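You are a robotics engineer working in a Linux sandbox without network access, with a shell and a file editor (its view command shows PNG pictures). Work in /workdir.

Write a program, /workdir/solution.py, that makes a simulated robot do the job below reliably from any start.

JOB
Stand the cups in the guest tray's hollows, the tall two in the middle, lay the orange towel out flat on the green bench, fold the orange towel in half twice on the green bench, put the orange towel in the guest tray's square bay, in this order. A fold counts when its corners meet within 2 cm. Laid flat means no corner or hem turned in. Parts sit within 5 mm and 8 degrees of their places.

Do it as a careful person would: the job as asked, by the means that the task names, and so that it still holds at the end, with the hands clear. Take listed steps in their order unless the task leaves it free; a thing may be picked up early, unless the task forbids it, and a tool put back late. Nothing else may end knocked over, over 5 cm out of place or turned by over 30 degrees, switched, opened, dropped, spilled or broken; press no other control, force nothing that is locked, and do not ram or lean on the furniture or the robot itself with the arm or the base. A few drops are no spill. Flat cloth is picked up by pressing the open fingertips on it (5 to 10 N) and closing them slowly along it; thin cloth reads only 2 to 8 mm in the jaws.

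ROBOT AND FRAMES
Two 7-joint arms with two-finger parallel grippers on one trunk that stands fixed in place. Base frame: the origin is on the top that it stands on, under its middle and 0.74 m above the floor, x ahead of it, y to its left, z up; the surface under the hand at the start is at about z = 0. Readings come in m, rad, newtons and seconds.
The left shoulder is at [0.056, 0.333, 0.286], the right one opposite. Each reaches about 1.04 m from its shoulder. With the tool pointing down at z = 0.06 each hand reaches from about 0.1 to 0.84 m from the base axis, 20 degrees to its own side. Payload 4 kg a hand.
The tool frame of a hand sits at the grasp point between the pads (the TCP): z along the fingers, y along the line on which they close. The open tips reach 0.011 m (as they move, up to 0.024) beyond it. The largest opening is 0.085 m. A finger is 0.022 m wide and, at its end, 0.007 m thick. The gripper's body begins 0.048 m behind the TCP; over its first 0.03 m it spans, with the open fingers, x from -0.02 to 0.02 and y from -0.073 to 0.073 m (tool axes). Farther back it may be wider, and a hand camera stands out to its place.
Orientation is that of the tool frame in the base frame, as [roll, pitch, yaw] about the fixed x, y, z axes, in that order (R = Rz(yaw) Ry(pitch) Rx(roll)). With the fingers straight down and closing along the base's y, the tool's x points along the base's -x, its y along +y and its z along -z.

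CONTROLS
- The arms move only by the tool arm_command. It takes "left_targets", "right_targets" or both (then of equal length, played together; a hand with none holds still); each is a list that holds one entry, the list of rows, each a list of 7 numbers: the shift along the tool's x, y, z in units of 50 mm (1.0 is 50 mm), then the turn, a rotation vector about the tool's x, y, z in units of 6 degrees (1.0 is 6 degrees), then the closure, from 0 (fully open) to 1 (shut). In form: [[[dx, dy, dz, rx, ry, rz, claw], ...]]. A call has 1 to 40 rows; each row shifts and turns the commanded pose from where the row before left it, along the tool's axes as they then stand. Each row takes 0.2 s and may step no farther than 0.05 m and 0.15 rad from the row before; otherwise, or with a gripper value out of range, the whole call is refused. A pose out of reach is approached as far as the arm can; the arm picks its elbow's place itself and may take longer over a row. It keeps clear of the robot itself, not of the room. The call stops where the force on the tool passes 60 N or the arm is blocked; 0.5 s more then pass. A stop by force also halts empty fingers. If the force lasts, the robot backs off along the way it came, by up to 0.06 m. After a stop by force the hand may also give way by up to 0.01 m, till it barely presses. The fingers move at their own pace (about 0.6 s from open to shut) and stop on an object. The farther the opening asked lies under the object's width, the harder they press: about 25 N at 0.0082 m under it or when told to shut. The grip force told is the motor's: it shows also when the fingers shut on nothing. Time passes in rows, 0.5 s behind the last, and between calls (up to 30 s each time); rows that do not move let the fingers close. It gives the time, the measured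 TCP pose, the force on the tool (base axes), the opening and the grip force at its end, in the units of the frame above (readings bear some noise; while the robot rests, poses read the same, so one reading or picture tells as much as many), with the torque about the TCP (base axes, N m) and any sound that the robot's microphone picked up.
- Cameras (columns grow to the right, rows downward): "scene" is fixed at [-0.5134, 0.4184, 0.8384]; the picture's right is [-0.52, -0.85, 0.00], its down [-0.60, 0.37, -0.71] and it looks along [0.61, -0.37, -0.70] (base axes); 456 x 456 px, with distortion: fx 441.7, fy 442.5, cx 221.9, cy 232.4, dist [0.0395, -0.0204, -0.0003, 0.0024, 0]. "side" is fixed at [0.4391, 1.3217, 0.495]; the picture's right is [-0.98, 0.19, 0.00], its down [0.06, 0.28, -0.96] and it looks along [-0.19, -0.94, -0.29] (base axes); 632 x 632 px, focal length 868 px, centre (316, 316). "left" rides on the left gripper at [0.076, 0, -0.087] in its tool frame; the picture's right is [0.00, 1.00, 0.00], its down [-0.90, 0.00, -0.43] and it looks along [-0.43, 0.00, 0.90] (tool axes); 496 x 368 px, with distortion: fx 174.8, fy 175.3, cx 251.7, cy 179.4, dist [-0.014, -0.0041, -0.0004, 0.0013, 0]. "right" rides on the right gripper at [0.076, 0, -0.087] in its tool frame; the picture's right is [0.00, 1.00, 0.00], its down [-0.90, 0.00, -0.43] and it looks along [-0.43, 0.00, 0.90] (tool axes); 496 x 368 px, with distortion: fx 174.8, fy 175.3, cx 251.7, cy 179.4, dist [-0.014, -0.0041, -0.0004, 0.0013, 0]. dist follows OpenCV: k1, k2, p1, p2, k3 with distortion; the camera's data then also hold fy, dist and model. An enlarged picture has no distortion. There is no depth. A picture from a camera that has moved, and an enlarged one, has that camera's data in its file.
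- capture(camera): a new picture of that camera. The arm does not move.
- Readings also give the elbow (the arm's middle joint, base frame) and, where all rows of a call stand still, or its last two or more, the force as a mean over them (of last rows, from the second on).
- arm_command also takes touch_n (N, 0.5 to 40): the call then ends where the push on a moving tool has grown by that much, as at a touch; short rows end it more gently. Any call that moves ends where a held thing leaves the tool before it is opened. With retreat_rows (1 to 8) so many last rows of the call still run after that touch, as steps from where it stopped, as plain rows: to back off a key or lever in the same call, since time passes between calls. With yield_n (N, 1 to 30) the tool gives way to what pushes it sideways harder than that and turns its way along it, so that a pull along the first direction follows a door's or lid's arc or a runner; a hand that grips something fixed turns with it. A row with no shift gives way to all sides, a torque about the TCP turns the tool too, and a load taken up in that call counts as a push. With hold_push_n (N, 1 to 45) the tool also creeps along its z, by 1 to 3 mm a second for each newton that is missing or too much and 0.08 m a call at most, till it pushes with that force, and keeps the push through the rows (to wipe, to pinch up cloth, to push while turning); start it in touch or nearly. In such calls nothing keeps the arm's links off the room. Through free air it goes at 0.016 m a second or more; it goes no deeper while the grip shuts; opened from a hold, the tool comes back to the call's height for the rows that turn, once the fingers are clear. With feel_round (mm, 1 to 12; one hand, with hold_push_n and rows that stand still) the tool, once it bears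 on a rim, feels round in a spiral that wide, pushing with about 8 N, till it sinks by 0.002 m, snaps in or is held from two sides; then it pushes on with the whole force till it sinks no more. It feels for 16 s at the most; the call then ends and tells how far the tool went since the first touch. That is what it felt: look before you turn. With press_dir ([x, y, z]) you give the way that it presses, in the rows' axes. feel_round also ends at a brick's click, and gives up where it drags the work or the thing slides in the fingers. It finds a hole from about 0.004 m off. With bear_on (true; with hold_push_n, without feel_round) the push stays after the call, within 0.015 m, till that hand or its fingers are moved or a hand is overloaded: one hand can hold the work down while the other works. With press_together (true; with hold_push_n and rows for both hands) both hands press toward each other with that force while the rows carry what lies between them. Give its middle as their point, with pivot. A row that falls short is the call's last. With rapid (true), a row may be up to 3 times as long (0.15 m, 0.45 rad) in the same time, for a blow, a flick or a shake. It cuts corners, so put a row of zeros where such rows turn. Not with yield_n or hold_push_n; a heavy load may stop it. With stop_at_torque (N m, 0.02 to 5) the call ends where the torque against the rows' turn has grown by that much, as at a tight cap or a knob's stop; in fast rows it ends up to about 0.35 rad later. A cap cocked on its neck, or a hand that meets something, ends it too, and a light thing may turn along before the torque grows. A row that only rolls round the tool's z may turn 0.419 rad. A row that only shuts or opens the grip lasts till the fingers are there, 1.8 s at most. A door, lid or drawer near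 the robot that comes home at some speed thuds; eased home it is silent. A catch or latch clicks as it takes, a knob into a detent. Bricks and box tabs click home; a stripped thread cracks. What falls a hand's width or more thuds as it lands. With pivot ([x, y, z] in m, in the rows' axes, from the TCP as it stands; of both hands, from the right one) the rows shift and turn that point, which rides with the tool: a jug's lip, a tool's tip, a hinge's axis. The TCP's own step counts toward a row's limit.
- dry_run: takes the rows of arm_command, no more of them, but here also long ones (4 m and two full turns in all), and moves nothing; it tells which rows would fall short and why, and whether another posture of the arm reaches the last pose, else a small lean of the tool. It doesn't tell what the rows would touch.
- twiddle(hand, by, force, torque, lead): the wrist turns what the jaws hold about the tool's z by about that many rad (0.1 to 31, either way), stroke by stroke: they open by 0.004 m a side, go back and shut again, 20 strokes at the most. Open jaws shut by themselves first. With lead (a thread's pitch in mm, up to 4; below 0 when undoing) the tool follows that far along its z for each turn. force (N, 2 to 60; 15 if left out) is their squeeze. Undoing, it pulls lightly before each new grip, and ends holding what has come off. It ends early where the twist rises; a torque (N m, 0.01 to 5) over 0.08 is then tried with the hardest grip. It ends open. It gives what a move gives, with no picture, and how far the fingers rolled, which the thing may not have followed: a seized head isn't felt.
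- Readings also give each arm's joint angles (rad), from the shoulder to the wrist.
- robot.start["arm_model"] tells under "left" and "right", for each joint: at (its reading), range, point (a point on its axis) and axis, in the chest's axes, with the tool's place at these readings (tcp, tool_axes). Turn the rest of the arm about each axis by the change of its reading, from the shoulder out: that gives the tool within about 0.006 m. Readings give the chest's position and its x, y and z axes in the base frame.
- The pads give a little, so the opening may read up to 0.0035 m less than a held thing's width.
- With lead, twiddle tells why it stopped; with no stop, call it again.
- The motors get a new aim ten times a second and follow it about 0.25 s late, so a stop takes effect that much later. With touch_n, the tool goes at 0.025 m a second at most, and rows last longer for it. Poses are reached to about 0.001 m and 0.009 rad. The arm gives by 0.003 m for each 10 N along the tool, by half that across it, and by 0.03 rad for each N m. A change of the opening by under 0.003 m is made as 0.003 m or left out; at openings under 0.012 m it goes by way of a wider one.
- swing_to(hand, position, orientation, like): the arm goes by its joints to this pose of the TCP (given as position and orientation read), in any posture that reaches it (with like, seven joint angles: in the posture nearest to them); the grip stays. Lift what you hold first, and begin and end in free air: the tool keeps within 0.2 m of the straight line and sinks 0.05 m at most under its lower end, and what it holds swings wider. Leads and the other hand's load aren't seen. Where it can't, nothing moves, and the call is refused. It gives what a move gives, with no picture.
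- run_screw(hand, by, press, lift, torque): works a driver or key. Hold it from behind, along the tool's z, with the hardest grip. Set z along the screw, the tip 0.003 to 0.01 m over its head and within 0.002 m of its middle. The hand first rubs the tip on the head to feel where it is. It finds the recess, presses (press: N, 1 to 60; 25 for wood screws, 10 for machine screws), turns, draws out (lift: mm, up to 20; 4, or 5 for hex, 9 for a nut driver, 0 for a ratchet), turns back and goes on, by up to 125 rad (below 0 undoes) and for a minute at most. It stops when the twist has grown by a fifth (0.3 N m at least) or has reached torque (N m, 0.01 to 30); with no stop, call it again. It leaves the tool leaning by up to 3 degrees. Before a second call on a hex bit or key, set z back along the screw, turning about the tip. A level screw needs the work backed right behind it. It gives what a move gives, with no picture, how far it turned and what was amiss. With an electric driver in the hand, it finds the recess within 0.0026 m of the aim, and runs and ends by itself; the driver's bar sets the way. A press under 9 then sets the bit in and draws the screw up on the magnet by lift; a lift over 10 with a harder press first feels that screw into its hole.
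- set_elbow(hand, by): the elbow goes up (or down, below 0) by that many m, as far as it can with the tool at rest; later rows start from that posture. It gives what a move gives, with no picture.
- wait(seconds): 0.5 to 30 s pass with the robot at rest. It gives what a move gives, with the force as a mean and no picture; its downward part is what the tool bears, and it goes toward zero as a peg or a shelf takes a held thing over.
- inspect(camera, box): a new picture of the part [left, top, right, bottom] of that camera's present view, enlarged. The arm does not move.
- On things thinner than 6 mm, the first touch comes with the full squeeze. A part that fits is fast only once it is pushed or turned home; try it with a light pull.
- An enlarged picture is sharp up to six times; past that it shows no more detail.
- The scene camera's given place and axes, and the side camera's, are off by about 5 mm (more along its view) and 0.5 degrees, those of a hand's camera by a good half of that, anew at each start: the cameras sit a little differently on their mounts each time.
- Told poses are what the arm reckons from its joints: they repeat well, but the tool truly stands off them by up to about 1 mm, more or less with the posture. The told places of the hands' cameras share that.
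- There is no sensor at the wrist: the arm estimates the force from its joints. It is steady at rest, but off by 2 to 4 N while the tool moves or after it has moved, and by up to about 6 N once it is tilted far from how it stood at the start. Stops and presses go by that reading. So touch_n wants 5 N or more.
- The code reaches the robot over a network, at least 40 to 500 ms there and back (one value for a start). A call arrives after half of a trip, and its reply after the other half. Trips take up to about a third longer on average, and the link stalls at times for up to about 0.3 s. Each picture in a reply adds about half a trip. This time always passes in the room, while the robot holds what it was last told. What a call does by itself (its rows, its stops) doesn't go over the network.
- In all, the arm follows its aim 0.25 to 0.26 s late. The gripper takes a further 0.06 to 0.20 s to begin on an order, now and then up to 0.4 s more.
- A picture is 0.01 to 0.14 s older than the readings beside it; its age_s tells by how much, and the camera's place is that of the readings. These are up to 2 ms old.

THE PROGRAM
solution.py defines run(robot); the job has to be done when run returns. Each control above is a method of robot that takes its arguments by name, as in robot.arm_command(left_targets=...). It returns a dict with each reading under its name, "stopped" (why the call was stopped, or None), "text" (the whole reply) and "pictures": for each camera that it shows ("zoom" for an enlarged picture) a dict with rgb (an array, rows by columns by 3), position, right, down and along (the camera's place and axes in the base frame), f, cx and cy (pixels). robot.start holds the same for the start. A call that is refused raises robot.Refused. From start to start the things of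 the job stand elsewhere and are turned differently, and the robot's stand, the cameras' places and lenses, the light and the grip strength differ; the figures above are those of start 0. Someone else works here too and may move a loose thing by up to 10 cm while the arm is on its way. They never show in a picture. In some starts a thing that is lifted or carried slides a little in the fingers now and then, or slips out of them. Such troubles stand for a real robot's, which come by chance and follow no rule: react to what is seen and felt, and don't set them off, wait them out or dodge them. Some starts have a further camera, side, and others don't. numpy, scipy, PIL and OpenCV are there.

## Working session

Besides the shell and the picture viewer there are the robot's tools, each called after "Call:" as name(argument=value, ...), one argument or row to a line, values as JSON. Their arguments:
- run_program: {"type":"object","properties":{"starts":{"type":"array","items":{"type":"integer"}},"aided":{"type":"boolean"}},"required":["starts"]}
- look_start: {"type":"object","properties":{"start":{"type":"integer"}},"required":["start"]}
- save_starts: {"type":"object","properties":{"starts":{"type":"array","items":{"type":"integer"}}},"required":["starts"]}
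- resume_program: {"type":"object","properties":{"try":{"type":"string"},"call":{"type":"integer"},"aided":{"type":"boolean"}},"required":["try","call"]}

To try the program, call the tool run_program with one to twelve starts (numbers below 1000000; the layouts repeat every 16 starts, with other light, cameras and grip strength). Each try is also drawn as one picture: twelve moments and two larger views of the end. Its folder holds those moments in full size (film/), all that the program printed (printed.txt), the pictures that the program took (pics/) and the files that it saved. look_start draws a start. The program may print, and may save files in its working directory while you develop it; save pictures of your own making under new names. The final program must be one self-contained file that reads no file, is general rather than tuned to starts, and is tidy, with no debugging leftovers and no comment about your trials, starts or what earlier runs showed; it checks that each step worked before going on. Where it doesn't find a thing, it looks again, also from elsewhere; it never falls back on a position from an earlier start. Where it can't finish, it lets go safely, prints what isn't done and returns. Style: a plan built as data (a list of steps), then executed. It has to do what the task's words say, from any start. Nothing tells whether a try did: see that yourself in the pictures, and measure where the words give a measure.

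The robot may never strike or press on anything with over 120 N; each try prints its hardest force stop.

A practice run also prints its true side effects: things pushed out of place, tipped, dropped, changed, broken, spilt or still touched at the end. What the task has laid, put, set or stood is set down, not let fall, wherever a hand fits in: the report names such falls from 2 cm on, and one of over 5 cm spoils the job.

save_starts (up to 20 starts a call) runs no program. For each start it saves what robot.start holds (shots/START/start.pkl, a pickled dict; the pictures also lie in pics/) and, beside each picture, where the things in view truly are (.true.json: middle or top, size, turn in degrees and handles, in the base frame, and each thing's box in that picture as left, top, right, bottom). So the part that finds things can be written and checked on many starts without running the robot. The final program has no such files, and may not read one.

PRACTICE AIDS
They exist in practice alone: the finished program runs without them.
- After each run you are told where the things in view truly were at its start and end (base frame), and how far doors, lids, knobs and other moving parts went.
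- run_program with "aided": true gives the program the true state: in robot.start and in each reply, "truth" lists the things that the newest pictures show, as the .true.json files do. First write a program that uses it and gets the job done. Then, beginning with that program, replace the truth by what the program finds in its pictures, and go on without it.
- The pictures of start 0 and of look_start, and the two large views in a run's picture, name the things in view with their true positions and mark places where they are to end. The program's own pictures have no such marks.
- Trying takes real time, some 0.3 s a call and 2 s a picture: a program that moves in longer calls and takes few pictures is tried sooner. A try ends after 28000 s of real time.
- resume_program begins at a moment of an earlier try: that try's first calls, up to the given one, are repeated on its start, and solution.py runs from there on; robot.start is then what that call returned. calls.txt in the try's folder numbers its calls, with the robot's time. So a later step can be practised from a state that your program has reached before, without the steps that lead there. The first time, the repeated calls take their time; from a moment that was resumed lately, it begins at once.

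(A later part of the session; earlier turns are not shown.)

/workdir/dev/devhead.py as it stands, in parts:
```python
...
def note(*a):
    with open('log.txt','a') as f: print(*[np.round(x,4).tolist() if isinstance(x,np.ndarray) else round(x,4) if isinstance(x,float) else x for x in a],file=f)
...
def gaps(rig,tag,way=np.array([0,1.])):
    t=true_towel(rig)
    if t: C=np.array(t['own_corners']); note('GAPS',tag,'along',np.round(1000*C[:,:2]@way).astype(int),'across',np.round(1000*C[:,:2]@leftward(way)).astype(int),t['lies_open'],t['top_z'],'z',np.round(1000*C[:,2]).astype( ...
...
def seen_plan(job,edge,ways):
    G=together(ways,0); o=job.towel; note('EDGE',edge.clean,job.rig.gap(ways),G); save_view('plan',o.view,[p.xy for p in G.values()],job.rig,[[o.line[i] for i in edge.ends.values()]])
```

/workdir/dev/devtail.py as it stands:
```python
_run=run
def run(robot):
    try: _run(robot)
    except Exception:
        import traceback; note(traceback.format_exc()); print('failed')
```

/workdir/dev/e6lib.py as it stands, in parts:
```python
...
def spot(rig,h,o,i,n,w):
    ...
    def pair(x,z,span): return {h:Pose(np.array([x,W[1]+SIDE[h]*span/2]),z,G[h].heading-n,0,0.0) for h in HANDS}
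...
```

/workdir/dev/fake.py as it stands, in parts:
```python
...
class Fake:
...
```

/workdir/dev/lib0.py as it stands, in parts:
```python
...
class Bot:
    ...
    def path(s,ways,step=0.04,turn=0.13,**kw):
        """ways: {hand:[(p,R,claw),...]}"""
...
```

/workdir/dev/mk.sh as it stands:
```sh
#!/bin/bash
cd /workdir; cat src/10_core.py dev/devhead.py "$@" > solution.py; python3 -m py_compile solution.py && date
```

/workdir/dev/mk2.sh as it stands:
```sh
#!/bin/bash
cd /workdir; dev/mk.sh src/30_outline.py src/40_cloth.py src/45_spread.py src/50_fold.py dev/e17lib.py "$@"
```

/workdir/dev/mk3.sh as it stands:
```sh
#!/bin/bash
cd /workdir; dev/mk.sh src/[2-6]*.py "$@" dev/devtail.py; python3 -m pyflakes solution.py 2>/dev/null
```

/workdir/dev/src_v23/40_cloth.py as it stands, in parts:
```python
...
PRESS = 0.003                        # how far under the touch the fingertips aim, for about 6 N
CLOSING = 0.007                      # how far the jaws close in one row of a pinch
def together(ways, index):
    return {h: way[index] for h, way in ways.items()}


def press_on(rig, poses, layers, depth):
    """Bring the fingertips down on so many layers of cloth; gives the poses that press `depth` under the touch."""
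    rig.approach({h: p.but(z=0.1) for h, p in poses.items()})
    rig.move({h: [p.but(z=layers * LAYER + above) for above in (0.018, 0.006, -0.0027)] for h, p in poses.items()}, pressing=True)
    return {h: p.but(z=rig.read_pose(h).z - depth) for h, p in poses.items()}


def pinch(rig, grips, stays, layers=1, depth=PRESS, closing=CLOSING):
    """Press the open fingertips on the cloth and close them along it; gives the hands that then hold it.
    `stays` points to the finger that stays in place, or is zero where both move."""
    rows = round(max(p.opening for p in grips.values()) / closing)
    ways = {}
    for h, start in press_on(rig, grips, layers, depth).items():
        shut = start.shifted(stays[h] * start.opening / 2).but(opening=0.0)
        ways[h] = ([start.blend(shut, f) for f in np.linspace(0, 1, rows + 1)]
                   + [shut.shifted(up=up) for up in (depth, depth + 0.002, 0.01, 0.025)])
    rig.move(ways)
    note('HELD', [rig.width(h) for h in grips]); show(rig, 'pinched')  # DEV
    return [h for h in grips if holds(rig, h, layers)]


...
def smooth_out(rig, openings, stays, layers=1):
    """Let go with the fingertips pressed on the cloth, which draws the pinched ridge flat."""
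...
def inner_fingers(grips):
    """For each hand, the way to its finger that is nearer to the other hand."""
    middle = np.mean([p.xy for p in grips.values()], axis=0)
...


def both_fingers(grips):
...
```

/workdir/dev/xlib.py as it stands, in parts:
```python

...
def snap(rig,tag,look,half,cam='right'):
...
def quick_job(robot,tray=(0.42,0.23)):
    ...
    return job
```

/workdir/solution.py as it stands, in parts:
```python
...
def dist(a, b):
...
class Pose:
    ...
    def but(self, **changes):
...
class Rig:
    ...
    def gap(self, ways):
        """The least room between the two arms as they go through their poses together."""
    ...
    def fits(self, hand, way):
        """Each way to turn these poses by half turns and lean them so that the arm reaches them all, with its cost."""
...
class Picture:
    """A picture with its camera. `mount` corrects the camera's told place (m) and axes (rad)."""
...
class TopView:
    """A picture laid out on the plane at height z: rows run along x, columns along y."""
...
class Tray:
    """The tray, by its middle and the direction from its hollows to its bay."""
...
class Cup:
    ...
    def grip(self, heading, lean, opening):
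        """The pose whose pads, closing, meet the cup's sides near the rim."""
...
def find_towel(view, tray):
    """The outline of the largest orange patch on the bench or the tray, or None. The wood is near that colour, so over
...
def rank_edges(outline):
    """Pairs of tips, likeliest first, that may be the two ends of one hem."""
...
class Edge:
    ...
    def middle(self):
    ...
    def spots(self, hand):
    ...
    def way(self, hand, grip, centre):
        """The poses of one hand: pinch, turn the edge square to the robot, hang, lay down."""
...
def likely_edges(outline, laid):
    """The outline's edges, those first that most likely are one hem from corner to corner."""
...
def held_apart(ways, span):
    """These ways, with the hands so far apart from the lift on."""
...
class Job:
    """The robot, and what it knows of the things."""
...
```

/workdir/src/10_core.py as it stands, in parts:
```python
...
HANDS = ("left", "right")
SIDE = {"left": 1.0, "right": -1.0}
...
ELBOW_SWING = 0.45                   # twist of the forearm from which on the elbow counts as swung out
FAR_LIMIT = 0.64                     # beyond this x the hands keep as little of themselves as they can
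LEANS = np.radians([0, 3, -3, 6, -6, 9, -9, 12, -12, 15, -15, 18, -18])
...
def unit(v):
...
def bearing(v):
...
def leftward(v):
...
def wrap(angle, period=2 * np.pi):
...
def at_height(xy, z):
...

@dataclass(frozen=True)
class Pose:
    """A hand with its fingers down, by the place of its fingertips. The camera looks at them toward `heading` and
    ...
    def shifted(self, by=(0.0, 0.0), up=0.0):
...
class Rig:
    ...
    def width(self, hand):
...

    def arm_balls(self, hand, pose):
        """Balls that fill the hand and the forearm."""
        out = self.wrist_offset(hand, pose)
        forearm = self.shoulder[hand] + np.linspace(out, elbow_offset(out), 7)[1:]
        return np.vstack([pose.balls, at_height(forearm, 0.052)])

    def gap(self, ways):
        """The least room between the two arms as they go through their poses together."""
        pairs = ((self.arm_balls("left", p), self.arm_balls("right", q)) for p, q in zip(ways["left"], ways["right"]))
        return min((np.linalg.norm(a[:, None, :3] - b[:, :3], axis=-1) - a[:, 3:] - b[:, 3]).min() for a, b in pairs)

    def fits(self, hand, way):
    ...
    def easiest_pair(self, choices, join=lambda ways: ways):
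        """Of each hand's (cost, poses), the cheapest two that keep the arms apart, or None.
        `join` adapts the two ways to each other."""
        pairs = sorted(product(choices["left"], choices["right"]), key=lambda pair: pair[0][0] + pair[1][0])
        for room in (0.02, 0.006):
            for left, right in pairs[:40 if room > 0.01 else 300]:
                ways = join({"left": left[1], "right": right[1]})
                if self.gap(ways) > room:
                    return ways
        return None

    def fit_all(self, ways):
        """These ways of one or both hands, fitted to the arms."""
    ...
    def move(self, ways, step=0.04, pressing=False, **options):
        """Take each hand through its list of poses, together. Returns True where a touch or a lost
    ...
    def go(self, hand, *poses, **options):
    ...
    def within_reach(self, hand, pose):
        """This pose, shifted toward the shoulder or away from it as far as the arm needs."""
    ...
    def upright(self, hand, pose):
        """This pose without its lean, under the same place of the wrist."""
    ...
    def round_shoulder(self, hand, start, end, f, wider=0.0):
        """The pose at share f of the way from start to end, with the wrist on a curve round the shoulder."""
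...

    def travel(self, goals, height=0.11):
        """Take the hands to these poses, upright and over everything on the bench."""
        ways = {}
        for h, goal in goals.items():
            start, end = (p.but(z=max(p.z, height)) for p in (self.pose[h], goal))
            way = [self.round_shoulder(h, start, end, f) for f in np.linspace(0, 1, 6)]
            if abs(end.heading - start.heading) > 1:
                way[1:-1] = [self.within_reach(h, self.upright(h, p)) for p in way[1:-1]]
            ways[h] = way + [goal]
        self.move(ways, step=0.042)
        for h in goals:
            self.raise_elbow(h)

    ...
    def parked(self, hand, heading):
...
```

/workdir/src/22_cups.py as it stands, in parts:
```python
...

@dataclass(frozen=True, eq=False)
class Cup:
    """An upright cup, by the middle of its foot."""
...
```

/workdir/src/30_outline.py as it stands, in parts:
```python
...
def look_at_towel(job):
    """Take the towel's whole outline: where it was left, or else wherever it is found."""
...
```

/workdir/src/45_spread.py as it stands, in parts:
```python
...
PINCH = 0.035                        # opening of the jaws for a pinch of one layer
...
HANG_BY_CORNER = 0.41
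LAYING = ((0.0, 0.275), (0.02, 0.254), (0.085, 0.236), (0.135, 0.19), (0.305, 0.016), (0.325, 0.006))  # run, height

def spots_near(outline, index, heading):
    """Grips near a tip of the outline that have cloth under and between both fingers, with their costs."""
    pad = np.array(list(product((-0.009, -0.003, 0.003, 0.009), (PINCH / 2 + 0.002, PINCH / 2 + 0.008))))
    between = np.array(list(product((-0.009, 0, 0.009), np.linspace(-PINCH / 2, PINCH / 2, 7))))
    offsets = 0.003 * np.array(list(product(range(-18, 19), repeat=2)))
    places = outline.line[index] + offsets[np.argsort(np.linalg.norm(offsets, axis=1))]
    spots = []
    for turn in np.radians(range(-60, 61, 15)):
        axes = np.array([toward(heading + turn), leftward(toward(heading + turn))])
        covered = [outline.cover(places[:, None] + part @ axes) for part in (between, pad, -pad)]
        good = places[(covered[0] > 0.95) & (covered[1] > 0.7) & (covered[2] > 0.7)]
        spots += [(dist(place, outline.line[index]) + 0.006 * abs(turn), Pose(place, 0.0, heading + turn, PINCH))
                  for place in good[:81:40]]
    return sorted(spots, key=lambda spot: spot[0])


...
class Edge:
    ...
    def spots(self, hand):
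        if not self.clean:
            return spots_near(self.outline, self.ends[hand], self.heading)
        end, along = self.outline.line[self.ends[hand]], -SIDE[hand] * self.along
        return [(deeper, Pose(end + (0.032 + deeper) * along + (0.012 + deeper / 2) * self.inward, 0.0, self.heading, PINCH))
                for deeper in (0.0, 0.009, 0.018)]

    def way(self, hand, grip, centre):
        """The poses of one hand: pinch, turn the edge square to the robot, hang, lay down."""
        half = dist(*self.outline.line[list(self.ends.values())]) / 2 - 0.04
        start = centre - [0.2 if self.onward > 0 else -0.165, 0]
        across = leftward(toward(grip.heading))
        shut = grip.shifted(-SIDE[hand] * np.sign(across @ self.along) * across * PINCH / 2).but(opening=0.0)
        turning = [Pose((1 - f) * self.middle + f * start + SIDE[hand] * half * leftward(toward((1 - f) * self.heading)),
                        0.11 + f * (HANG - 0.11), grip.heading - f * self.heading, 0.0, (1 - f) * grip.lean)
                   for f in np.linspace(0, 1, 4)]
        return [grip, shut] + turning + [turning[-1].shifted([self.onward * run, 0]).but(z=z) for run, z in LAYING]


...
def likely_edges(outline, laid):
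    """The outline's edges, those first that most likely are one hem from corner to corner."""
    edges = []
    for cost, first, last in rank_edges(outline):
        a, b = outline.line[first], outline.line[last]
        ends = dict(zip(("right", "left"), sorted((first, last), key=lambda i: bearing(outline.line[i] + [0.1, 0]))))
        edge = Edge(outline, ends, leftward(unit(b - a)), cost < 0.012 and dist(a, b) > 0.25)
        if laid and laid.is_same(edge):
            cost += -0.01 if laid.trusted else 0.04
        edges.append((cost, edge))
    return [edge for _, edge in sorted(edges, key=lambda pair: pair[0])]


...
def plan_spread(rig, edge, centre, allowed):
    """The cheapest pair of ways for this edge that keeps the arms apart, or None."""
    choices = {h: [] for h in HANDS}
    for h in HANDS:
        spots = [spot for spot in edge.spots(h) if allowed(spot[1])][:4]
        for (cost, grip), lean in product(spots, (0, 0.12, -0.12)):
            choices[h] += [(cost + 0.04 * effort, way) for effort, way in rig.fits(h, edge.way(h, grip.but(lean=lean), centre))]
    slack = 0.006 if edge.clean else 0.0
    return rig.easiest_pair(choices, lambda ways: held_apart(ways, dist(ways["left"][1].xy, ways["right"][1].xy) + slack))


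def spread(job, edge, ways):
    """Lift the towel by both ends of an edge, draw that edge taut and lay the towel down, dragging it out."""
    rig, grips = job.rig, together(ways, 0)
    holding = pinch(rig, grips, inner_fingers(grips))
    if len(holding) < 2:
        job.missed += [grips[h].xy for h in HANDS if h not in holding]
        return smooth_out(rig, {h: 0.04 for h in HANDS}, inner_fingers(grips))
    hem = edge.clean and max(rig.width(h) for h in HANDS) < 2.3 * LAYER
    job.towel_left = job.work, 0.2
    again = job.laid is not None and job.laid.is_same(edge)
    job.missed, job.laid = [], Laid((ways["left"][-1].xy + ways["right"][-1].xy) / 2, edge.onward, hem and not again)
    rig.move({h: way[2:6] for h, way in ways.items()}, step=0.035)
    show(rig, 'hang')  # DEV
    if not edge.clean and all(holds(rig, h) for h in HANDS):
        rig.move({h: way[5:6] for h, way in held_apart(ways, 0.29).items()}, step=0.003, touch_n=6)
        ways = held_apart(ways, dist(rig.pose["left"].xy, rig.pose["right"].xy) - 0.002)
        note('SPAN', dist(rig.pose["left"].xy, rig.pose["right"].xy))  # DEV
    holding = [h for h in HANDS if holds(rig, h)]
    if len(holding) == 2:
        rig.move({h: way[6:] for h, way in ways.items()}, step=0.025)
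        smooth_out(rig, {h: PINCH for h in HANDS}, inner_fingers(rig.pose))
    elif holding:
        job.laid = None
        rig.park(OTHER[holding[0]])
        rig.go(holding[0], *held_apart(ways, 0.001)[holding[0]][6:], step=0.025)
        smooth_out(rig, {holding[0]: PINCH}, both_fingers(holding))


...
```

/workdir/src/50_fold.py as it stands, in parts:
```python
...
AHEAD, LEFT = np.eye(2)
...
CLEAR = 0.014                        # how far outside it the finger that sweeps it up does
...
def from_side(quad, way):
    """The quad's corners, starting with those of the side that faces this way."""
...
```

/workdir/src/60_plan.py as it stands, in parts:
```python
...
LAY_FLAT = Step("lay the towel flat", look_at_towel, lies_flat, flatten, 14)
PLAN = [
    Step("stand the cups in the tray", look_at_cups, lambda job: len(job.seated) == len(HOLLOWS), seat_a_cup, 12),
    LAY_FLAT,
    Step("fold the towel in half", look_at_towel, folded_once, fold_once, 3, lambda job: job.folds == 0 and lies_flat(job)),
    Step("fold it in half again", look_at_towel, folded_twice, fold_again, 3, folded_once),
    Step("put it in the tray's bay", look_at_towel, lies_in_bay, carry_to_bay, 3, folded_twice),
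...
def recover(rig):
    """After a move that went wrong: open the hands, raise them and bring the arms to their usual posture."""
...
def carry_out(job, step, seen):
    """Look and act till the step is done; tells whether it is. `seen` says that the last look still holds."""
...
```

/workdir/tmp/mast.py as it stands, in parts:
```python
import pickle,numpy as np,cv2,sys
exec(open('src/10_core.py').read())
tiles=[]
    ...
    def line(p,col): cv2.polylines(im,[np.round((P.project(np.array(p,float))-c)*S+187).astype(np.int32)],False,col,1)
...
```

```bash
cd /workdir; dev/mk3.sh dev/xlib.py; cat > dev/off6.py <<'E'
import sys,os,glob,pickle,time; sys.path[:0]=['/workdir','/workdir/dev']
os.chdir('/workdir/tmp')
import solution as S,numpy as np,fake
def heaps():
    src={}
    for run in ('028','025','024'):
        for d in sorted(glob.glob(f'/workdir/runs/{run}_start*')):
            fs=sorted(glob.glob(d+'/v*_s.pkl'))
            if fs: src.setdefault(int(d.split('start')[1])%16,fs[0])
    return src
def load(f,k,z=0.012):
    d=pickle.load(open(f,'rb')); P=S.Picture(d); P.position,P.axes=d['used']; t=d['truth']
    job=S.Job(fake.Fake(0)); job.tray=S.Tray(np.array({6:[.37,.23],9:[.37,.38],11:[.42,.28]}.get(k%16,[.42,.23])),0.0)
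    job.towel=S.find_towel(S.TopView(P,np.array(t['centre'][:2]),0.23,z),job.tray); return job,np.array(t['own_corners'])
if __name__=='__main__':
  for k,f in sorted(heaps().items()):
    job,C=load(f,k); o=job.towel; name=lambda i:int(np.linalg.norm(C[:,:2]-o.line[i],axis=1).argmin())
    print(k,[(round(c,3),name(a),name(b),round(S.dist(o.line[a],o.line[b]),3)) for c,a,b in S.rank_edges(o)[:4]])
    for edge in S.likely_edges(o,None)[:2]:
        ch={h:[(c,w) for (cost,grip),lean in S.product(edge.spots(h)[:4],(0,.12,-.12)) for c,w in job.rig.fits(h,edge.way(h,grip.but(lean=lean),job.work))] for h in S.HANDS}
        g=max([job.rig.gap(S.held_apart({'left':l[1],'right':r[1]},S.dist(l[1][1].xy,r[1][1].xy))) for l,r in S.product(ch['left'][:12],ch['right'][:12])],default=-9)
        print('    ',{h:(name(edge.ends[h]),len(edge.spots(h)),len(ch[h])) for h in S.HANDS},'heading',round(np.degrees(edge.heading)),'gap',round(g,3),edge.middle.round(2))
E
python3 dev/off6.py
```

```text
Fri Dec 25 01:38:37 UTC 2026
0 [(np.float64(0.046), 2, 3, 0.209), (np.float64(0.047), 2, 3, 0.204), (np.float64(0.05), 0, 2, 0.203), (np.float64(0.066), 0, 2, 0.173)]
     {'left': (3, 14, 12), 'right': (2, 27, 24)} heading -62 gap 0.025 [ 0.44 -0.24]
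     {'left': (3, 15, 12), 'right': (2, 23, 18)} heading -73 gap 0.004 [ 0.43 -0.22]
1 [(np.float64(0.045), 2, 3, 0.207), (np.float64(0.048), 2, 3, 0.209), (np.float64(0.061), 3, 0, 0.18), (np.float64(0.071), 0, 2, 0.183)]
     {'left': (3, 9, 12), 'right': (2, 23, 15)} heading -75 gap -0.002 [ 0.36 -0.21]
     {'left': (3, 9, 12), 'right': (2, 27, 18)} heading -64 gap 0.005 [ 0.36 -0.23]
2 [(np.float64(0.031), 2, 3, 0.219), (np.float64(0.046), 0, 2, 0.235), (np.float64(0.07), 0, 2, 0.228), (np.float64(0.078), 3, 0, 0.169)]
     {'left': (3, 21, 18), 'right': (2, 14, 18)} heading -30 gap 0.003 [ 0.41 -0.2 ]
     {'left': (0, 19, 24), 'right': (2, 13, 21)} heading 6 gap 0.033 [ 0.35 -0.17]
3 [(np.float64(0.04), 2, 3, 0.217), (np.float64(0.066), 3, 0, 0.167), (np.float64(0.077), 0, 2, 0.178), (np.float64(0.105), 0, 2, 0.164)]
     {'left': (3, 20, 12), 'right': (2, 15, 18)} heading -62 gap 0.014 [ 0.44 -0.27]
     {'left': (0, 24, 24), 'right': (3, 18, 12)} heading 70 gap -0.017 [ 0.46 -0.19]
4 [(np.float64(0.04), 2, 3, 0.213), (np.float64(0.048), 0, 2, 0.214), (np.float64(0.062), 2, 0, 0.211), (np.float64(0.068), 0, 2, 0.204)]
     {'left': (3, 17, 15), 'right': (2, 16, 21)} heading -51 gap 0.004 [ 0.42 -0.28]
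     {'left': (0, 21, 24), 'right': (2, 15, 24)} heading -16 gap 0.016 [ 0.36 -0.25]
5 [(np.float64(0.046), 2, 3, 0.199), (np.float64(0.048), 2, 3, 0.2), (np.float64(0.05), 3, 0, 0.183), (np.float64(0.069), 0, 2, 0.178)]
     {'left': (3, 16, 15), 'right': (2, 27, 24)} heading -42 gap -0.002 [ 0.48 -0.23]
     {'left': (3, 16, 12), 'right': (2, 27, 18)} heading -56 gap -0.007 [ 0.46 -0.21]
6 [(np.float64(0.043), 2, 3, 0.211), (np.float64(0.069), 3, 0, 0.16), (np.float64(0.074), 0, 2, 0.173), (np.float64(0.104), 0, 2, 0.164)]
     {'left': (3, 23, 18), 'right': (2, 20, 21)} heading -40 gap 0.009 [ 0.39 -0.18]
     {'left': (3, 23, 12), 'right': (0, 22, 21)} heading -91 gap -0.037 [ 0.37 -0.1 ]
7 [(np.float64(0.052), 2, 3, 0.207), (np.float64(0.053), 2, 3, 0.214), (np.float64(0.058), 3, 0, 0.169), (np.float64(0.059), 0, 2, 0.199)]
     {'left': (3, 25, 10), 'right': (2, 20, 18)} heading -79 gap 0.009 [ 0.41 -0.33]
     {'left': (3, 26, 11), 'right': (2, 21, 18)} heading -69 gap 0.017 [ 0.41 -0.31]
8 [(np.float64(0.044), 2, 3, 0.2), (np.float64(0.058), 0, 2, 0.198), (np.float64(0.069), 2, 3, 0.184), (np.float64(0.07), 3, 0, 0.201)]
     {'left': (3, 16, 12), 'right': (2, 27, 24)} heading -63 gap 0.004 [ 0.38 -0.22]
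     {'left': (0, 12, 18), 'right': (2, 27, 18)} heading -3 gap -0.004 [ 0.3  -0.16]
9 [(np.float64(0.036), 2, 3, 0.216), (np.float64(0.062), 0, 2, 0.195), (np.float64(0.07), 3, 0, 0.17), (np.float64(0.103), 0, 2, 0.17)]
     {'left': (3, 12, 12), 'right': (2, 11, 24)} heading -61 gap 0.008 [ 0.43 -0.05]
     {'left': (0, 18, 15), 'right': (2, 10, 24)} heading -21 gap 0.014 [ 0.37 -0.01]
10 [(np.float64(0.036), 2, 3, 0.211), (np.float64(0.051), 3, 0, 0.165), (np.float64(0.055), 0, 2, 0.2), (np.float64(0.094), 0, 2, 0.174)]
     {'left': (3, 17, 12), 'right': (2, 12, 21)} heading -75 gap 0.009 [ 0.38 -0.19]
     {'left': (0, 24, 24), 'right': (3, 15, 15)} heading 51 gap -0.018 [ 0.42 -0.11]
11 [(np.float64(0.04), 2, 3, 0.215), (np.float64(0.042), 2, 3, 0.219), (np.float64(0.05), 3, 0, 0.172), (np.float64(0.065), 3, 0, 0.157)]
     {'left': (3, 20, 18), 'right': (2, 21, 21)} heading -57 gap 0.013 [ 0.41 -0.24]
     {'left': (3, 25, 12), 'right': (2, 20, 21)} heading -51 gap 0.019 [ 0.41 -0.23]
12 [(np.float64(0.044), 2, 3, 0.197), (np.float64(0.044), 2, 3, 0.201), (np.float64(0.059), 0, 2, 0.191), (np.float64(0.059), 0, 2, 0.198)]
     {'left': (3, 9, 12), 'right': (2, 27, 24)} heading -55 gap 0.002 [ 0.48 -0.2 ]
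     {'left': (3, 9, 12), 'right': (2, 24, 18)} heading -69 gap -0.008 [ 0.47 -0.18]
13 [(np.float64(0.042), 2, 3, 0.209), (np.float64(0.053), 2, 3, 0.206), (np.float64(0.068), 3, 0, 0.174), (np.float64(0.076), 0, 2, 0.178)]
     {'left': (3, 9, 12), 'right': (2, 18, 18)} heading -94 gap -0.001 [ 0.43 -0.2 ]
     {'left': (3, 9, 12), 'right': (2, 20, 24)} heading -85 gap 0.016 [ 0.43 -0.22]
14 [(np.float64(0.044), 2, 3, 0.201), (np.float64(0.045), 2, 3, 0.204), (np.float64(0.056), 3, 0, 0.186), (np.float64(0.065), 0, 2, 0.192)]
     {'left': (3, 9, 12), 'right': (2, 22, 18)} heading -71 gap 0.002 [ 0.46 -0.19]
     {'left': (3, 9, 12), 'right': (2, 26, 24)} heading -62 gap 0.008 [ 0.46 -0.2 ]
```

```bash
cd /workdir; python3 - <<'E'
import re
p='src/10_core.py'; s=open(p).read()
s=s.replace('''@dataclass(frozen=True)
class Pose:''','''@dataclass(frozen=True, eq=False)
class Pose:''')
s=s.replace('''    def arm_balls(self, hand, pose):''','''    @lru_cache(maxsize=2000)
    def arm_balls(self, hand, pose):''')
s=s.replace('''    def gap(self, ways):
        """The least room between the two arms as they go through their poses together."""
        pairs = ((self.arm_balls("left", p), self.arm_balls("right", q)) for p, q in zip(ways["left"], ways["right"]))
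        return min((np.linalg.norm(a[:, None, :3] - b[:, :3], axis=-1) - a[:, 3:] - b[:, 3]).min() for a, b in pairs)
''','''    def gap(self, left, right):
        """The room between the two arms in these poses."""
        a, b = self.arm_balls("left", left), self.arm_balls("right", right)
        return (np.linalg.norm(a[:, None, :3] - b[:, :3], axis=-1) - a[:, 3:] - b[:, 3]).min()

    def keep_apart(self, ways):
        """Whether the arms stay clear of each other as they come to their ways and go along them together."""
        left, right = (ways[h][0].but(z=ABOVE) for h in HANDS)
        coming = self.way_over("right", self.parked("right", right.heading), right)
        return all(self.gap(*pair) > LEAST_GAP for pair in (*zip(ways["left"], ways["right"]), *product([left], coming)))
''')
s=s.replace('''        pairs = sorted(product(choices["left"], choices["right"]), key=lambda pair: pair[0][0] + pair[1][0])
        for room in (0.02, 0.006):
            for left, right in pairs[:40 if room > 0.01 else 300]:
                ways = join({"left": left[1], "right": right[1]})
                if self.gap(ways) > room:
                    return ways
        return None
''','''        pairs = []
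        for (cost, left), (other_cost, right) in product(choices["left"], choices["right"]):
            gap = self.gap(left[0], right[0])
            if gap > LEAST_GAP:
                pairs.append((cost + other_cost + max(0.025 - gap, 0), {"left": left, "right": right}))
        joined = (join(ways) for _, ways in sorted(pairs, key=lambda pair: pair[0])[:200])
        return next((ways for ways in joined if self.keep_apart(ways)), None)
''')
s=s.replace('''    def travel(self, goals, height=0.11):
        """Take the hands to these poses, upright and over everything on the bench."""
        ways = {}
        for h, goal in goals.items():
            start, end = (p.but(z=max(p.z, height)) for p in (self.pose[h], goal))
            way = [self.round_shoulder(h, start, end, f) for f in np.linspace(0, 1, 6)]
            if abs(end.heading - start.heading) > 1:
                way[1:-1] = [self.within_reach(h, self.upright(h, p)) for p in way[1:-1]]
            ways[h] = way + [goal]
        self.move(ways, step=0.042)
''','''    def way_over(self, hand, start, goal):
        """The way from one pose to another, upright and over everything on the bench."""
        ends = [p.but(z=max(p.z, ABOVE)) for p in (start, goal)]
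        way = [self.round_shoulder(hand, *ends, f) for f in np.linspace(0, 1, 6)]
        if abs(goal.heading - start.heading) > 1:
            way[1:-1] = [self.within_reach(hand, self.upright(hand, p)) for p in way[1:-1]]
        return way + [goal]

    def travel(self, goals):
        self.move({h: self.way_over(h, self.pose[h], goal) for h, goal in goals.items()}, step=0.042)
''')
s=s.replace('''FAR_LIMIT =''','''ABOVE = 0.11                         # height of the fingertips that clears all that stands on the bench
LEAST_GAP = 0.008                    # between the two arms
FAR_LIMIT =''')
open(p,'w').write(s)

p='src/40_cloth.py'; s=open(p).read()
s=s.replace("p.but(z=0.1) for","p.but(z=ABOVE) for")
s=s.replace('''def pinch(rig, grips, stays, layers=1, depth=PRESS, closing=CLOSING):''','''def pinch(rig, grips, stays, layers=1, depth=PRESS, closing=CLOSING, roll=1.0):''')
s=s.replace('''start.opening / 2).but(opening=0.0)''','''start.opening / 2).but(opening=0.0, roll=roll * start.roll)''')
open(p,'w').write(s)

p='src/45_spread.py'; s=open(p).read()
s=s.replace("(0.305, 0.016), (0.325, 0.006))  # run, height","(0.295, 0.03), (0.305, 0.028))  # run, height\nLANDING = ((0.0, 0.0, 0.02), (-0.008, 0.012, 0.002), (0.02, 0.0, 0.002))  # onward, inward, height")
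s=s.replace('''    for turn in np.radians(range(-60, 61, 15)):''','''    for turn in np.radians(range(-75, 76, 15)):''')
s=s.replace('''        spots += [(dist(place, outline.line[index]) + 0.006 * abs(turn), Pose(place, 0.0, heading + turn, PINCH))
                  for place in good[:81:40]]''','''        spots += [(dist(place, outline.line[index]) + 0.006 * abs(turn), Pose(place, 0.0, heading + turn, PINCH))
                  for place in good[:41:40]]''')
s=s.replace("(0.032 + deeper)","(0.025 + deeper)")
s=s.replace('''        spots = [spot for spot in edge.spots(h) if allowed(spot[1])][:4]
        for (cost, grip), lean in product(spots, (0, 0.12, -0.12)):''','''        spots = [spot for spot in edge.spots(h) if allowed(spot[1])][:10]
        for (cost, grip), lean in product(spots, (0, 0.12, -0.12, 0.24, -0.24)):''')
s=s.replace('''            cost += -0.01 if laid.trusted else 0.04
        edges.append((cost, edge))''','''            cost += -0.01 if laid.trusted else 0.04
        edges.append((cost + 0.003 * edge.clean * abs(edge.heading), edge))''')
s=s.replace('''        rig.move({h: way[6:] for h, way in ways.items()}, step=0.025)
''','''        rig.move({h: way[6:] for h, way in ways.items()}, step=0.025)
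        rig.move({h: [way[-1].shifted([edge.onward * onward, -SIDE[h] * inward]).but(z=z) for onward, inward, z in LANDING]
                  for h, way in ways.items()}, step=0.008)
''')
open(p,'w').write(s)
p='dev/devhead.py'; s=open(p).read()
s=s.replace("job.rig.gap(ways)","min(job.rig.gap(*q) for q in zip(ways['left'],ways['right']))")
open(p,'w').write(s)
E
grep -n "\.gap(\|travel(.*height\|ABOVE" src/*.py; dev/mk3.sh dev/xlib.py; cat > dev/off7.py <<'E'
from off6 import *
for k,f in sorted(heaps().items()):
    job,C=load(f,k); o=job.towel; name=lambda i:int(np.linalg.norm(C[:,:2]-o.line[i],axis=1).argmin()); t=time.time()
    for n,edge in enumerate(S.likely_edges(o,None)[:3]):
        w=S.plan_spread(job.rig,edge,job.work,job.allows)
        if w: print(k,n,[(name(edge.ends[h]),round(1e3*S.dist(w[h][0].xy,o.line[edge.ends[h]])),round(np.degrees(S.wrap(w[h][0].heading-edge.heading,np.pi))),round(np.degrees(w[h][0].lean))) for h in S.HANDS],round(min(job.rig.gap(*q) for q in zip(w['left'],w['right'])),3),round(time.time()-t,1)); break
    else: print(k,'none')
E
cd dev; python3 off7.py
```

```text
src/10_core.py:24:ABOVE = 0.11                         # height of the fingertips that clears all that stands on the bench
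src/10_core.py:212:        left, right = (ways[h][0].but(z=ABOVE) for h in HANDS)
src/10_core.py:214:        return all(self.gap(*pair) > LEAST_GAP for pair in (*zip(ways["left"], ways["right"]), *product([left], coming)))
src/10_core.py:236:            gap = self.gap(left[0], right[0])
src/10_core.py:333:        ends = [p.but(z=max(p.z, ABOVE)) for p in (start, goal)]
src/40_cloth.py:15:    rig.approach({h: p.but(z=ABOVE) for h, p in poses.items()})
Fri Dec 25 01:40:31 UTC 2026
0 0 [(3, 28, -15, 0), (2, 20, -45, 0)] 0.013 0.6
1 0 [(3, 39, -30, 14), (2, 30, -45, 7)] 0.009 0.7
2 0 [(3, 35, -45, 7), (2, 30, 0, 0)] 0.011 0.9
3 0 [(3, 28, 0, 5), (2, 27, 0, 0)] 0.01 0.7
4 1 [(0, 28, 0, 0), (2, 35, -30, 0)] 0.011 1.7
5 0 [(3, 32, 0, 0), (2, 21, -75, 0)] 0.012 0.7
6 0 [(3, 25, -30, 0), (2, 27, 0, 0)] 0.01 0.7
7 0 [(3, 22, 30, 9), (2, 27, 0, 7)] 0.009 0.6
8 1 [(0, 30, 15, 7), (2, 23, 60, 3)] 0.008 1.6
9 0 [(3, 32, -15, 0), (2, 30, -30, 0)] 0.008 0.6
10 0 [(3, 24, 30, 0), (2, 28, 15, 0)] 0.008 0.6
11 0 [(3, 22, 15, 0), (2, 28, 0, 0)] 0.012 0.6
12 0 [(3, 35, 0, 0), (2, 21, -75, 0)] 0.009 0.6
13 0 [(3, 33, -15, 7), (2, 30, -45, 0)] 0.01 0.7
14 1 [(3, 39, -30, 0), (2, 21, -60, 0)] 0.009 1.5
```

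```bash
cd /workdir/dev; cat > off8.py <<'E'
from off6 import *
for k,f in sorted(heaps().items()):
    if k not in (4,8,14,2,3): continue
    job,C=load(f,k); o=job.towel; rig=job.rig; log=[]
    def keep(ways):
        left,right=(ways[h][0].but(z=S.ABOVE) for h in S.HANDS); coming=rig.way_over('right',rig.parked('right',right.heading),right)
        log.append(([round(1e3*rig.gap(*q)) for q in zip(ways['left'],ways['right'])],[round(1e3*rig.gap(left,c)) for c in coming],[(round(np.degrees(ways[h][0].heading)),round(np.degrees(ways[h][0].lean))) for h in S.HANDS],round(S.dist(ways['left'][3].xy,ways['right'][3].xy),3))); return False
    rig.keep_apart=keep
    edge=S.likely_edges(o,None)[0]; S.plan_spread(rig,edge,job.work,job.allows); print(k,len(log))
    for l in log[:3]+sorted(log,key=lambda l:-min(l[0]+l[1]))[:2]: print('  ',*l)
E
python3 off8.py
```

```text
2 200
   [35, 1, 1, 1, 1, 1, 1, 1, 1, 1, 1, 1] [234, 192, 152, 108, 67, 35, 35] [(-15, 0), (-30, 0)] 0.121
   [33, -1, -1, -1, -1, -1, -1, -1, -1, -1, -1, -1] [233, 191, 151, 109, 68, 33, 33] [(-30, 0), (-30, 0)] 0.119
   [32, -1, -2, -2, -2, -2, -2, -2, -2, -2, -2, -2] [231, 188, 148, 110, 69, 32, 32] [(-15, 0), (-45, 0)] 0.123
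   [32, 12, 22, 18, 14, 11, 11, 11, 11, 11, 11, 11] [218, 172, 127, 85, 50, 32, 32] [(105, 7), (-30, 0)] 0.132
   [36, 6, 7, 7, 7, 7, 7, 7, 7, 7, 7, 7] [213, 171, 127, 86, 53, 36, 36] [(120, 0), (-225, 0)] 0.127
3 200
   [49, 17, 23, 8, 9, 12, 12, 12, 12, 12, 12, 12] [138, 108, 83, 68, 64, 49, 49] [(103, 2), (-62, 0)] 0.132
   [44, 15, 14, 13, 11, 10, 10, 10, 10, 10, 10, 10] [144, 114, 91, 77, 59, 44, 44] [(118, 5), (-62, 0)] 0.13
   [49, 19, 25, 12, 12, 12, 12, 12, 12, 12, 12, 12] [140, 110, 85, 69, 64, 49, 49] [(103, 3), (-62, 0)] 0.132
   [58, 34, 38, 25, 25, 25, 25, 25, 25, 25, 25, 25] [158, 126, 99, 79, 69, 58, 58] [(103, 3), (-287, 0)] 0.145
   [66, 38, 40, 34, 29, 25, 25, 25, 25, 25, 25, 25] [165, 133, 105, 83, 72, 66, 66] [(103, 7), (-287, 0)] 0.145
4 200
   [25, -9, -12, -9, -9, -9, -9, -9, -9, -9, -9, -9] [139, 112, 90, 64, 39, 25, 25] [(-36, 0), (-51, 0)] 0.111
   [30, -1, 9, -1, -1, -1, -1, -1, -1, -1, -1, -1] [120, 90, 62, 40, 31, 30, 30] [(99, 0), (-51, 0)] 0.119
   [26, -7, -11, 1, -4, -9, -9, -9, -9, -9, -9, -9] [139, 112, 90, 64, 39, 26, 26] [(-36, 1), (-51, 0)] 0.111
   [38, 14, 18, 16, 12, 4, 4, 4, 4, 4, 4, 4] [148, 115, 84, 58, 41, 38, 38] [(99, 7), (-261, 0)] 0.124
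   [26, 4, 17, 12, 7, 3, 3, 3, 3, 3, 3, 3] [127, 91, 59, 33, 20, 26, 26] [(84, 7), (-51, -4)] 0.123
8 200
   [25, -9, -9, -9, -9, -9, -9, -9, -9, -9, -9, -9] [147, 99, 66, 39, 25, 25, 25] [(117, 0), (-63, 0)] 0.111
   [26, -8, -8, -8, -8, -8, -8, -8, -8, -8, -8, -8] [132, 83, 50, 37, 28, 26, 26] [(117, 0), (-78, 0)] 0.112
   [27, -5, -5, -5, -5, -5, -5, -5, -5, -5, -5, -5] [145, 92, 52, 15, 11, 27, 27] [(87, 0), (-63, 0)] 0.115
   [25, 5, 17, 13, 10, 7, 7, 7, 7, 7, 7, 7] [189, 134, 85, 44, 15, 25, 25] [(72, 7), (-273, 3)] 0.128
   [28, 20, 21, 15, 10, 5, 5, 5, 5, 5, 5, 5] [191, 135, 83, 41, 25, 28, 28] [(102, 7), (-303, 3)] 0.125
14 200
   [21, -13, -13, -13, -13, -13, -13, -13, -13, -13, -13, -13] [201, 151, 111, 73, 39, 21, 21] [(124, 0), (-71, 0)] 0.107
   [23, -10, -11, -10, -10, -10, -10, -10, -10, -10, -10, -10] [185, 135, 94, 67, 38, 23, 23] [(124, 0), (-86, 0)] 0.11
   [26, -5, -6, -5, -5, -5, -5, -5, -5, -5, -5, -5] [174, 124, 81, 56, 32, 26, 26] [(124, 0), (-101, 0)] 0.115
   [27, 4, 2, 4, 4, 4, 4, 4, 4, 4, 4, 4] [221, 168, 119, 78, 47, 27, 27] [(124, 0), (-311, 0)] 0.124
   [26, 4, 2, 4, 4, 4, 4, 4, 4, 4, 4, 4] [215, 162, 111, 67, 43, 26, 26] [(109, 0), (-311, 0)] 0.124
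```

```bash
cd /workdir; python3 - <<'E'
p='src/45_spread.py'; s=open(p).read()
s=s.replace("shut = grip.shifted(-SIDE[hand] * np.sign(across @ self.along) * across * PINCH / 2)","shut = grip.shifted(-SIDE[hand] * np.sign(across @ self.along) * across * self.clean * PINCH / 2)")
s=s.replace('''    holding = pinch(rig, grips, inner_fingers(grips))''','''    holding = pinch(rig, grips, inner_fingers(grips) if edge.clean else both_fingers(HANDS))''')
open(p,'w').write(s)
E
dev/mk3.sh dev/xlib.py; cd dev; python3 off7.py
cat > x3.py <<'E'
K=int(os.getcwd().split('start')[-1])
TRIALS=[('36',0.036,PRESS,1.0),('36r',0.036,PRESS,3.0),('50r',0.05,PRESS,3.5),('66r',0.066,PRESS,4.0),('24r',0.024,PRESS,2.3),('50light',0.05,0.001,3.5)]
def run(robot):
    job=quick_job(robot); rig=job.rig; recover(rig)
    LAY=replace(LAY_FLAT,tries=6)
    if not carry_out(job,LAY,False): return
    note('DONE')
    if not carry_out(job,replace(PLAN[2],tries=1),True) and job.folds!=1: return
    note('DONE')
    for i,(hand,share) in enumerate((('left',0.5),('right',0.5),('left',0.25),('right',0.25),('left',0.75),('right',0.75))):
        name,bite,depth,roll=TRIALS[(i+K)%6]
        try:
            if i and i%2==0: look_at_towel(job)
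            a,b,c,d=from_side(job.towel.quad,LEFT*SIDE[hand]); inward=leftward(unit(b-a))
            if (b-a)@AHEAD*job.laid.onward<0: a,b=b,a
            point=a+share*(b-a); opening=bite+CLEAR
            grip=Pose(point+inward*(bite-opening/2),0.0,bearing(inward)+np.pi/2,opening,roll=-0.002/opening)
            grip=rig.fit_all({hand:[grip]})[hand][0]
            pinch(rig,{hand:grip},{hand:inward},2,depth,roll=roll); w=rig.width(hand)
            note('VAR',name,hand[0],share,round(1000*w,1))
            up=rig.pose[hand].shifted(inward*0.02).but(z=0.055); rig.go(hand,up,step=0.015); gaps(rig,'x')
            snap(rig,name+hand[0],at_height(up.xy,0.05),0.045,hand)
            down=up.shifted(-inward*0.02).but(z=0.003,roll=0.0); rig.go(hand,down,step=0.012)
            smooth_out(rig,{hand:opening},{hand:inward},2)
            s=down.shifted(inward*0.005); rig.go(hand,s.but(z=0.05),s.but(z=0.05),s.but(z=0.005),s.shifted(-inward*(bite+0.01)).but(z=0.005),s.shifted(-inward*(bite+0.01)).but(z=0.06),step=0.015)
        except Trouble as t: note('TROUBLE',t); recover(rig)
    look_at_towel(job)
E
cd ..; dev/mk3.sh dev/xlib.py dev/x3.py
```

```text
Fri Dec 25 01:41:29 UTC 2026
0 0 [(3, 28, -15, 0), (2, 20, -45, 0)] 0.03 0.7
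1 0 [(3, 40, 0, 7), (2, 25, 30, -11)] 0.022 0.7
2 0 [(3, 34, 15, 0), (2, 30, 0, 0)] 0.035 0.8
3 0 [(3, 27, -15, 2), (2, 27, 0, 0)] 0.041 0.7
4 0 [(3, 34, 15, 0), (2, 34, 0, 0)] 0.022 0.7
5 0 [(3, 32, 0, 0), (2, 23, -30, 0)] 0.024 0.7
6 0 [(3, 28, 0, 0), (2, 27, 0, 0)] 0.037 0.6
7 0 [(3, 21, 15, 12), (2, 27, 0, 0)] 0.039 0.6
8 0 [(3, 27, 0, 0), (2, 28, 0, 0)] 0.025 0.6
9 0 [(3, 34, 0, 0), (2, 28, 0, 0)] 0.035 0.5
10 0 [(3, 24, 15, 0), (2, 30, 0, 0)] 0.035 0.6
11 0 [(3, 22, 15, 0), (2, 28, 0, 0)] 0.046 0.6
12 0 [(3, 35, 0, 0), (2, 21, -30, 0)] 0.022 0.6
13 0 [(3, 33, 0, 0), (2, 28, 0, 7)] 0.025 0.5
14 0 [(3, 35, 15, 0), (2, 27, 0, 0)] 0.018 0.6
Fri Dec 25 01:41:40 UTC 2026
```

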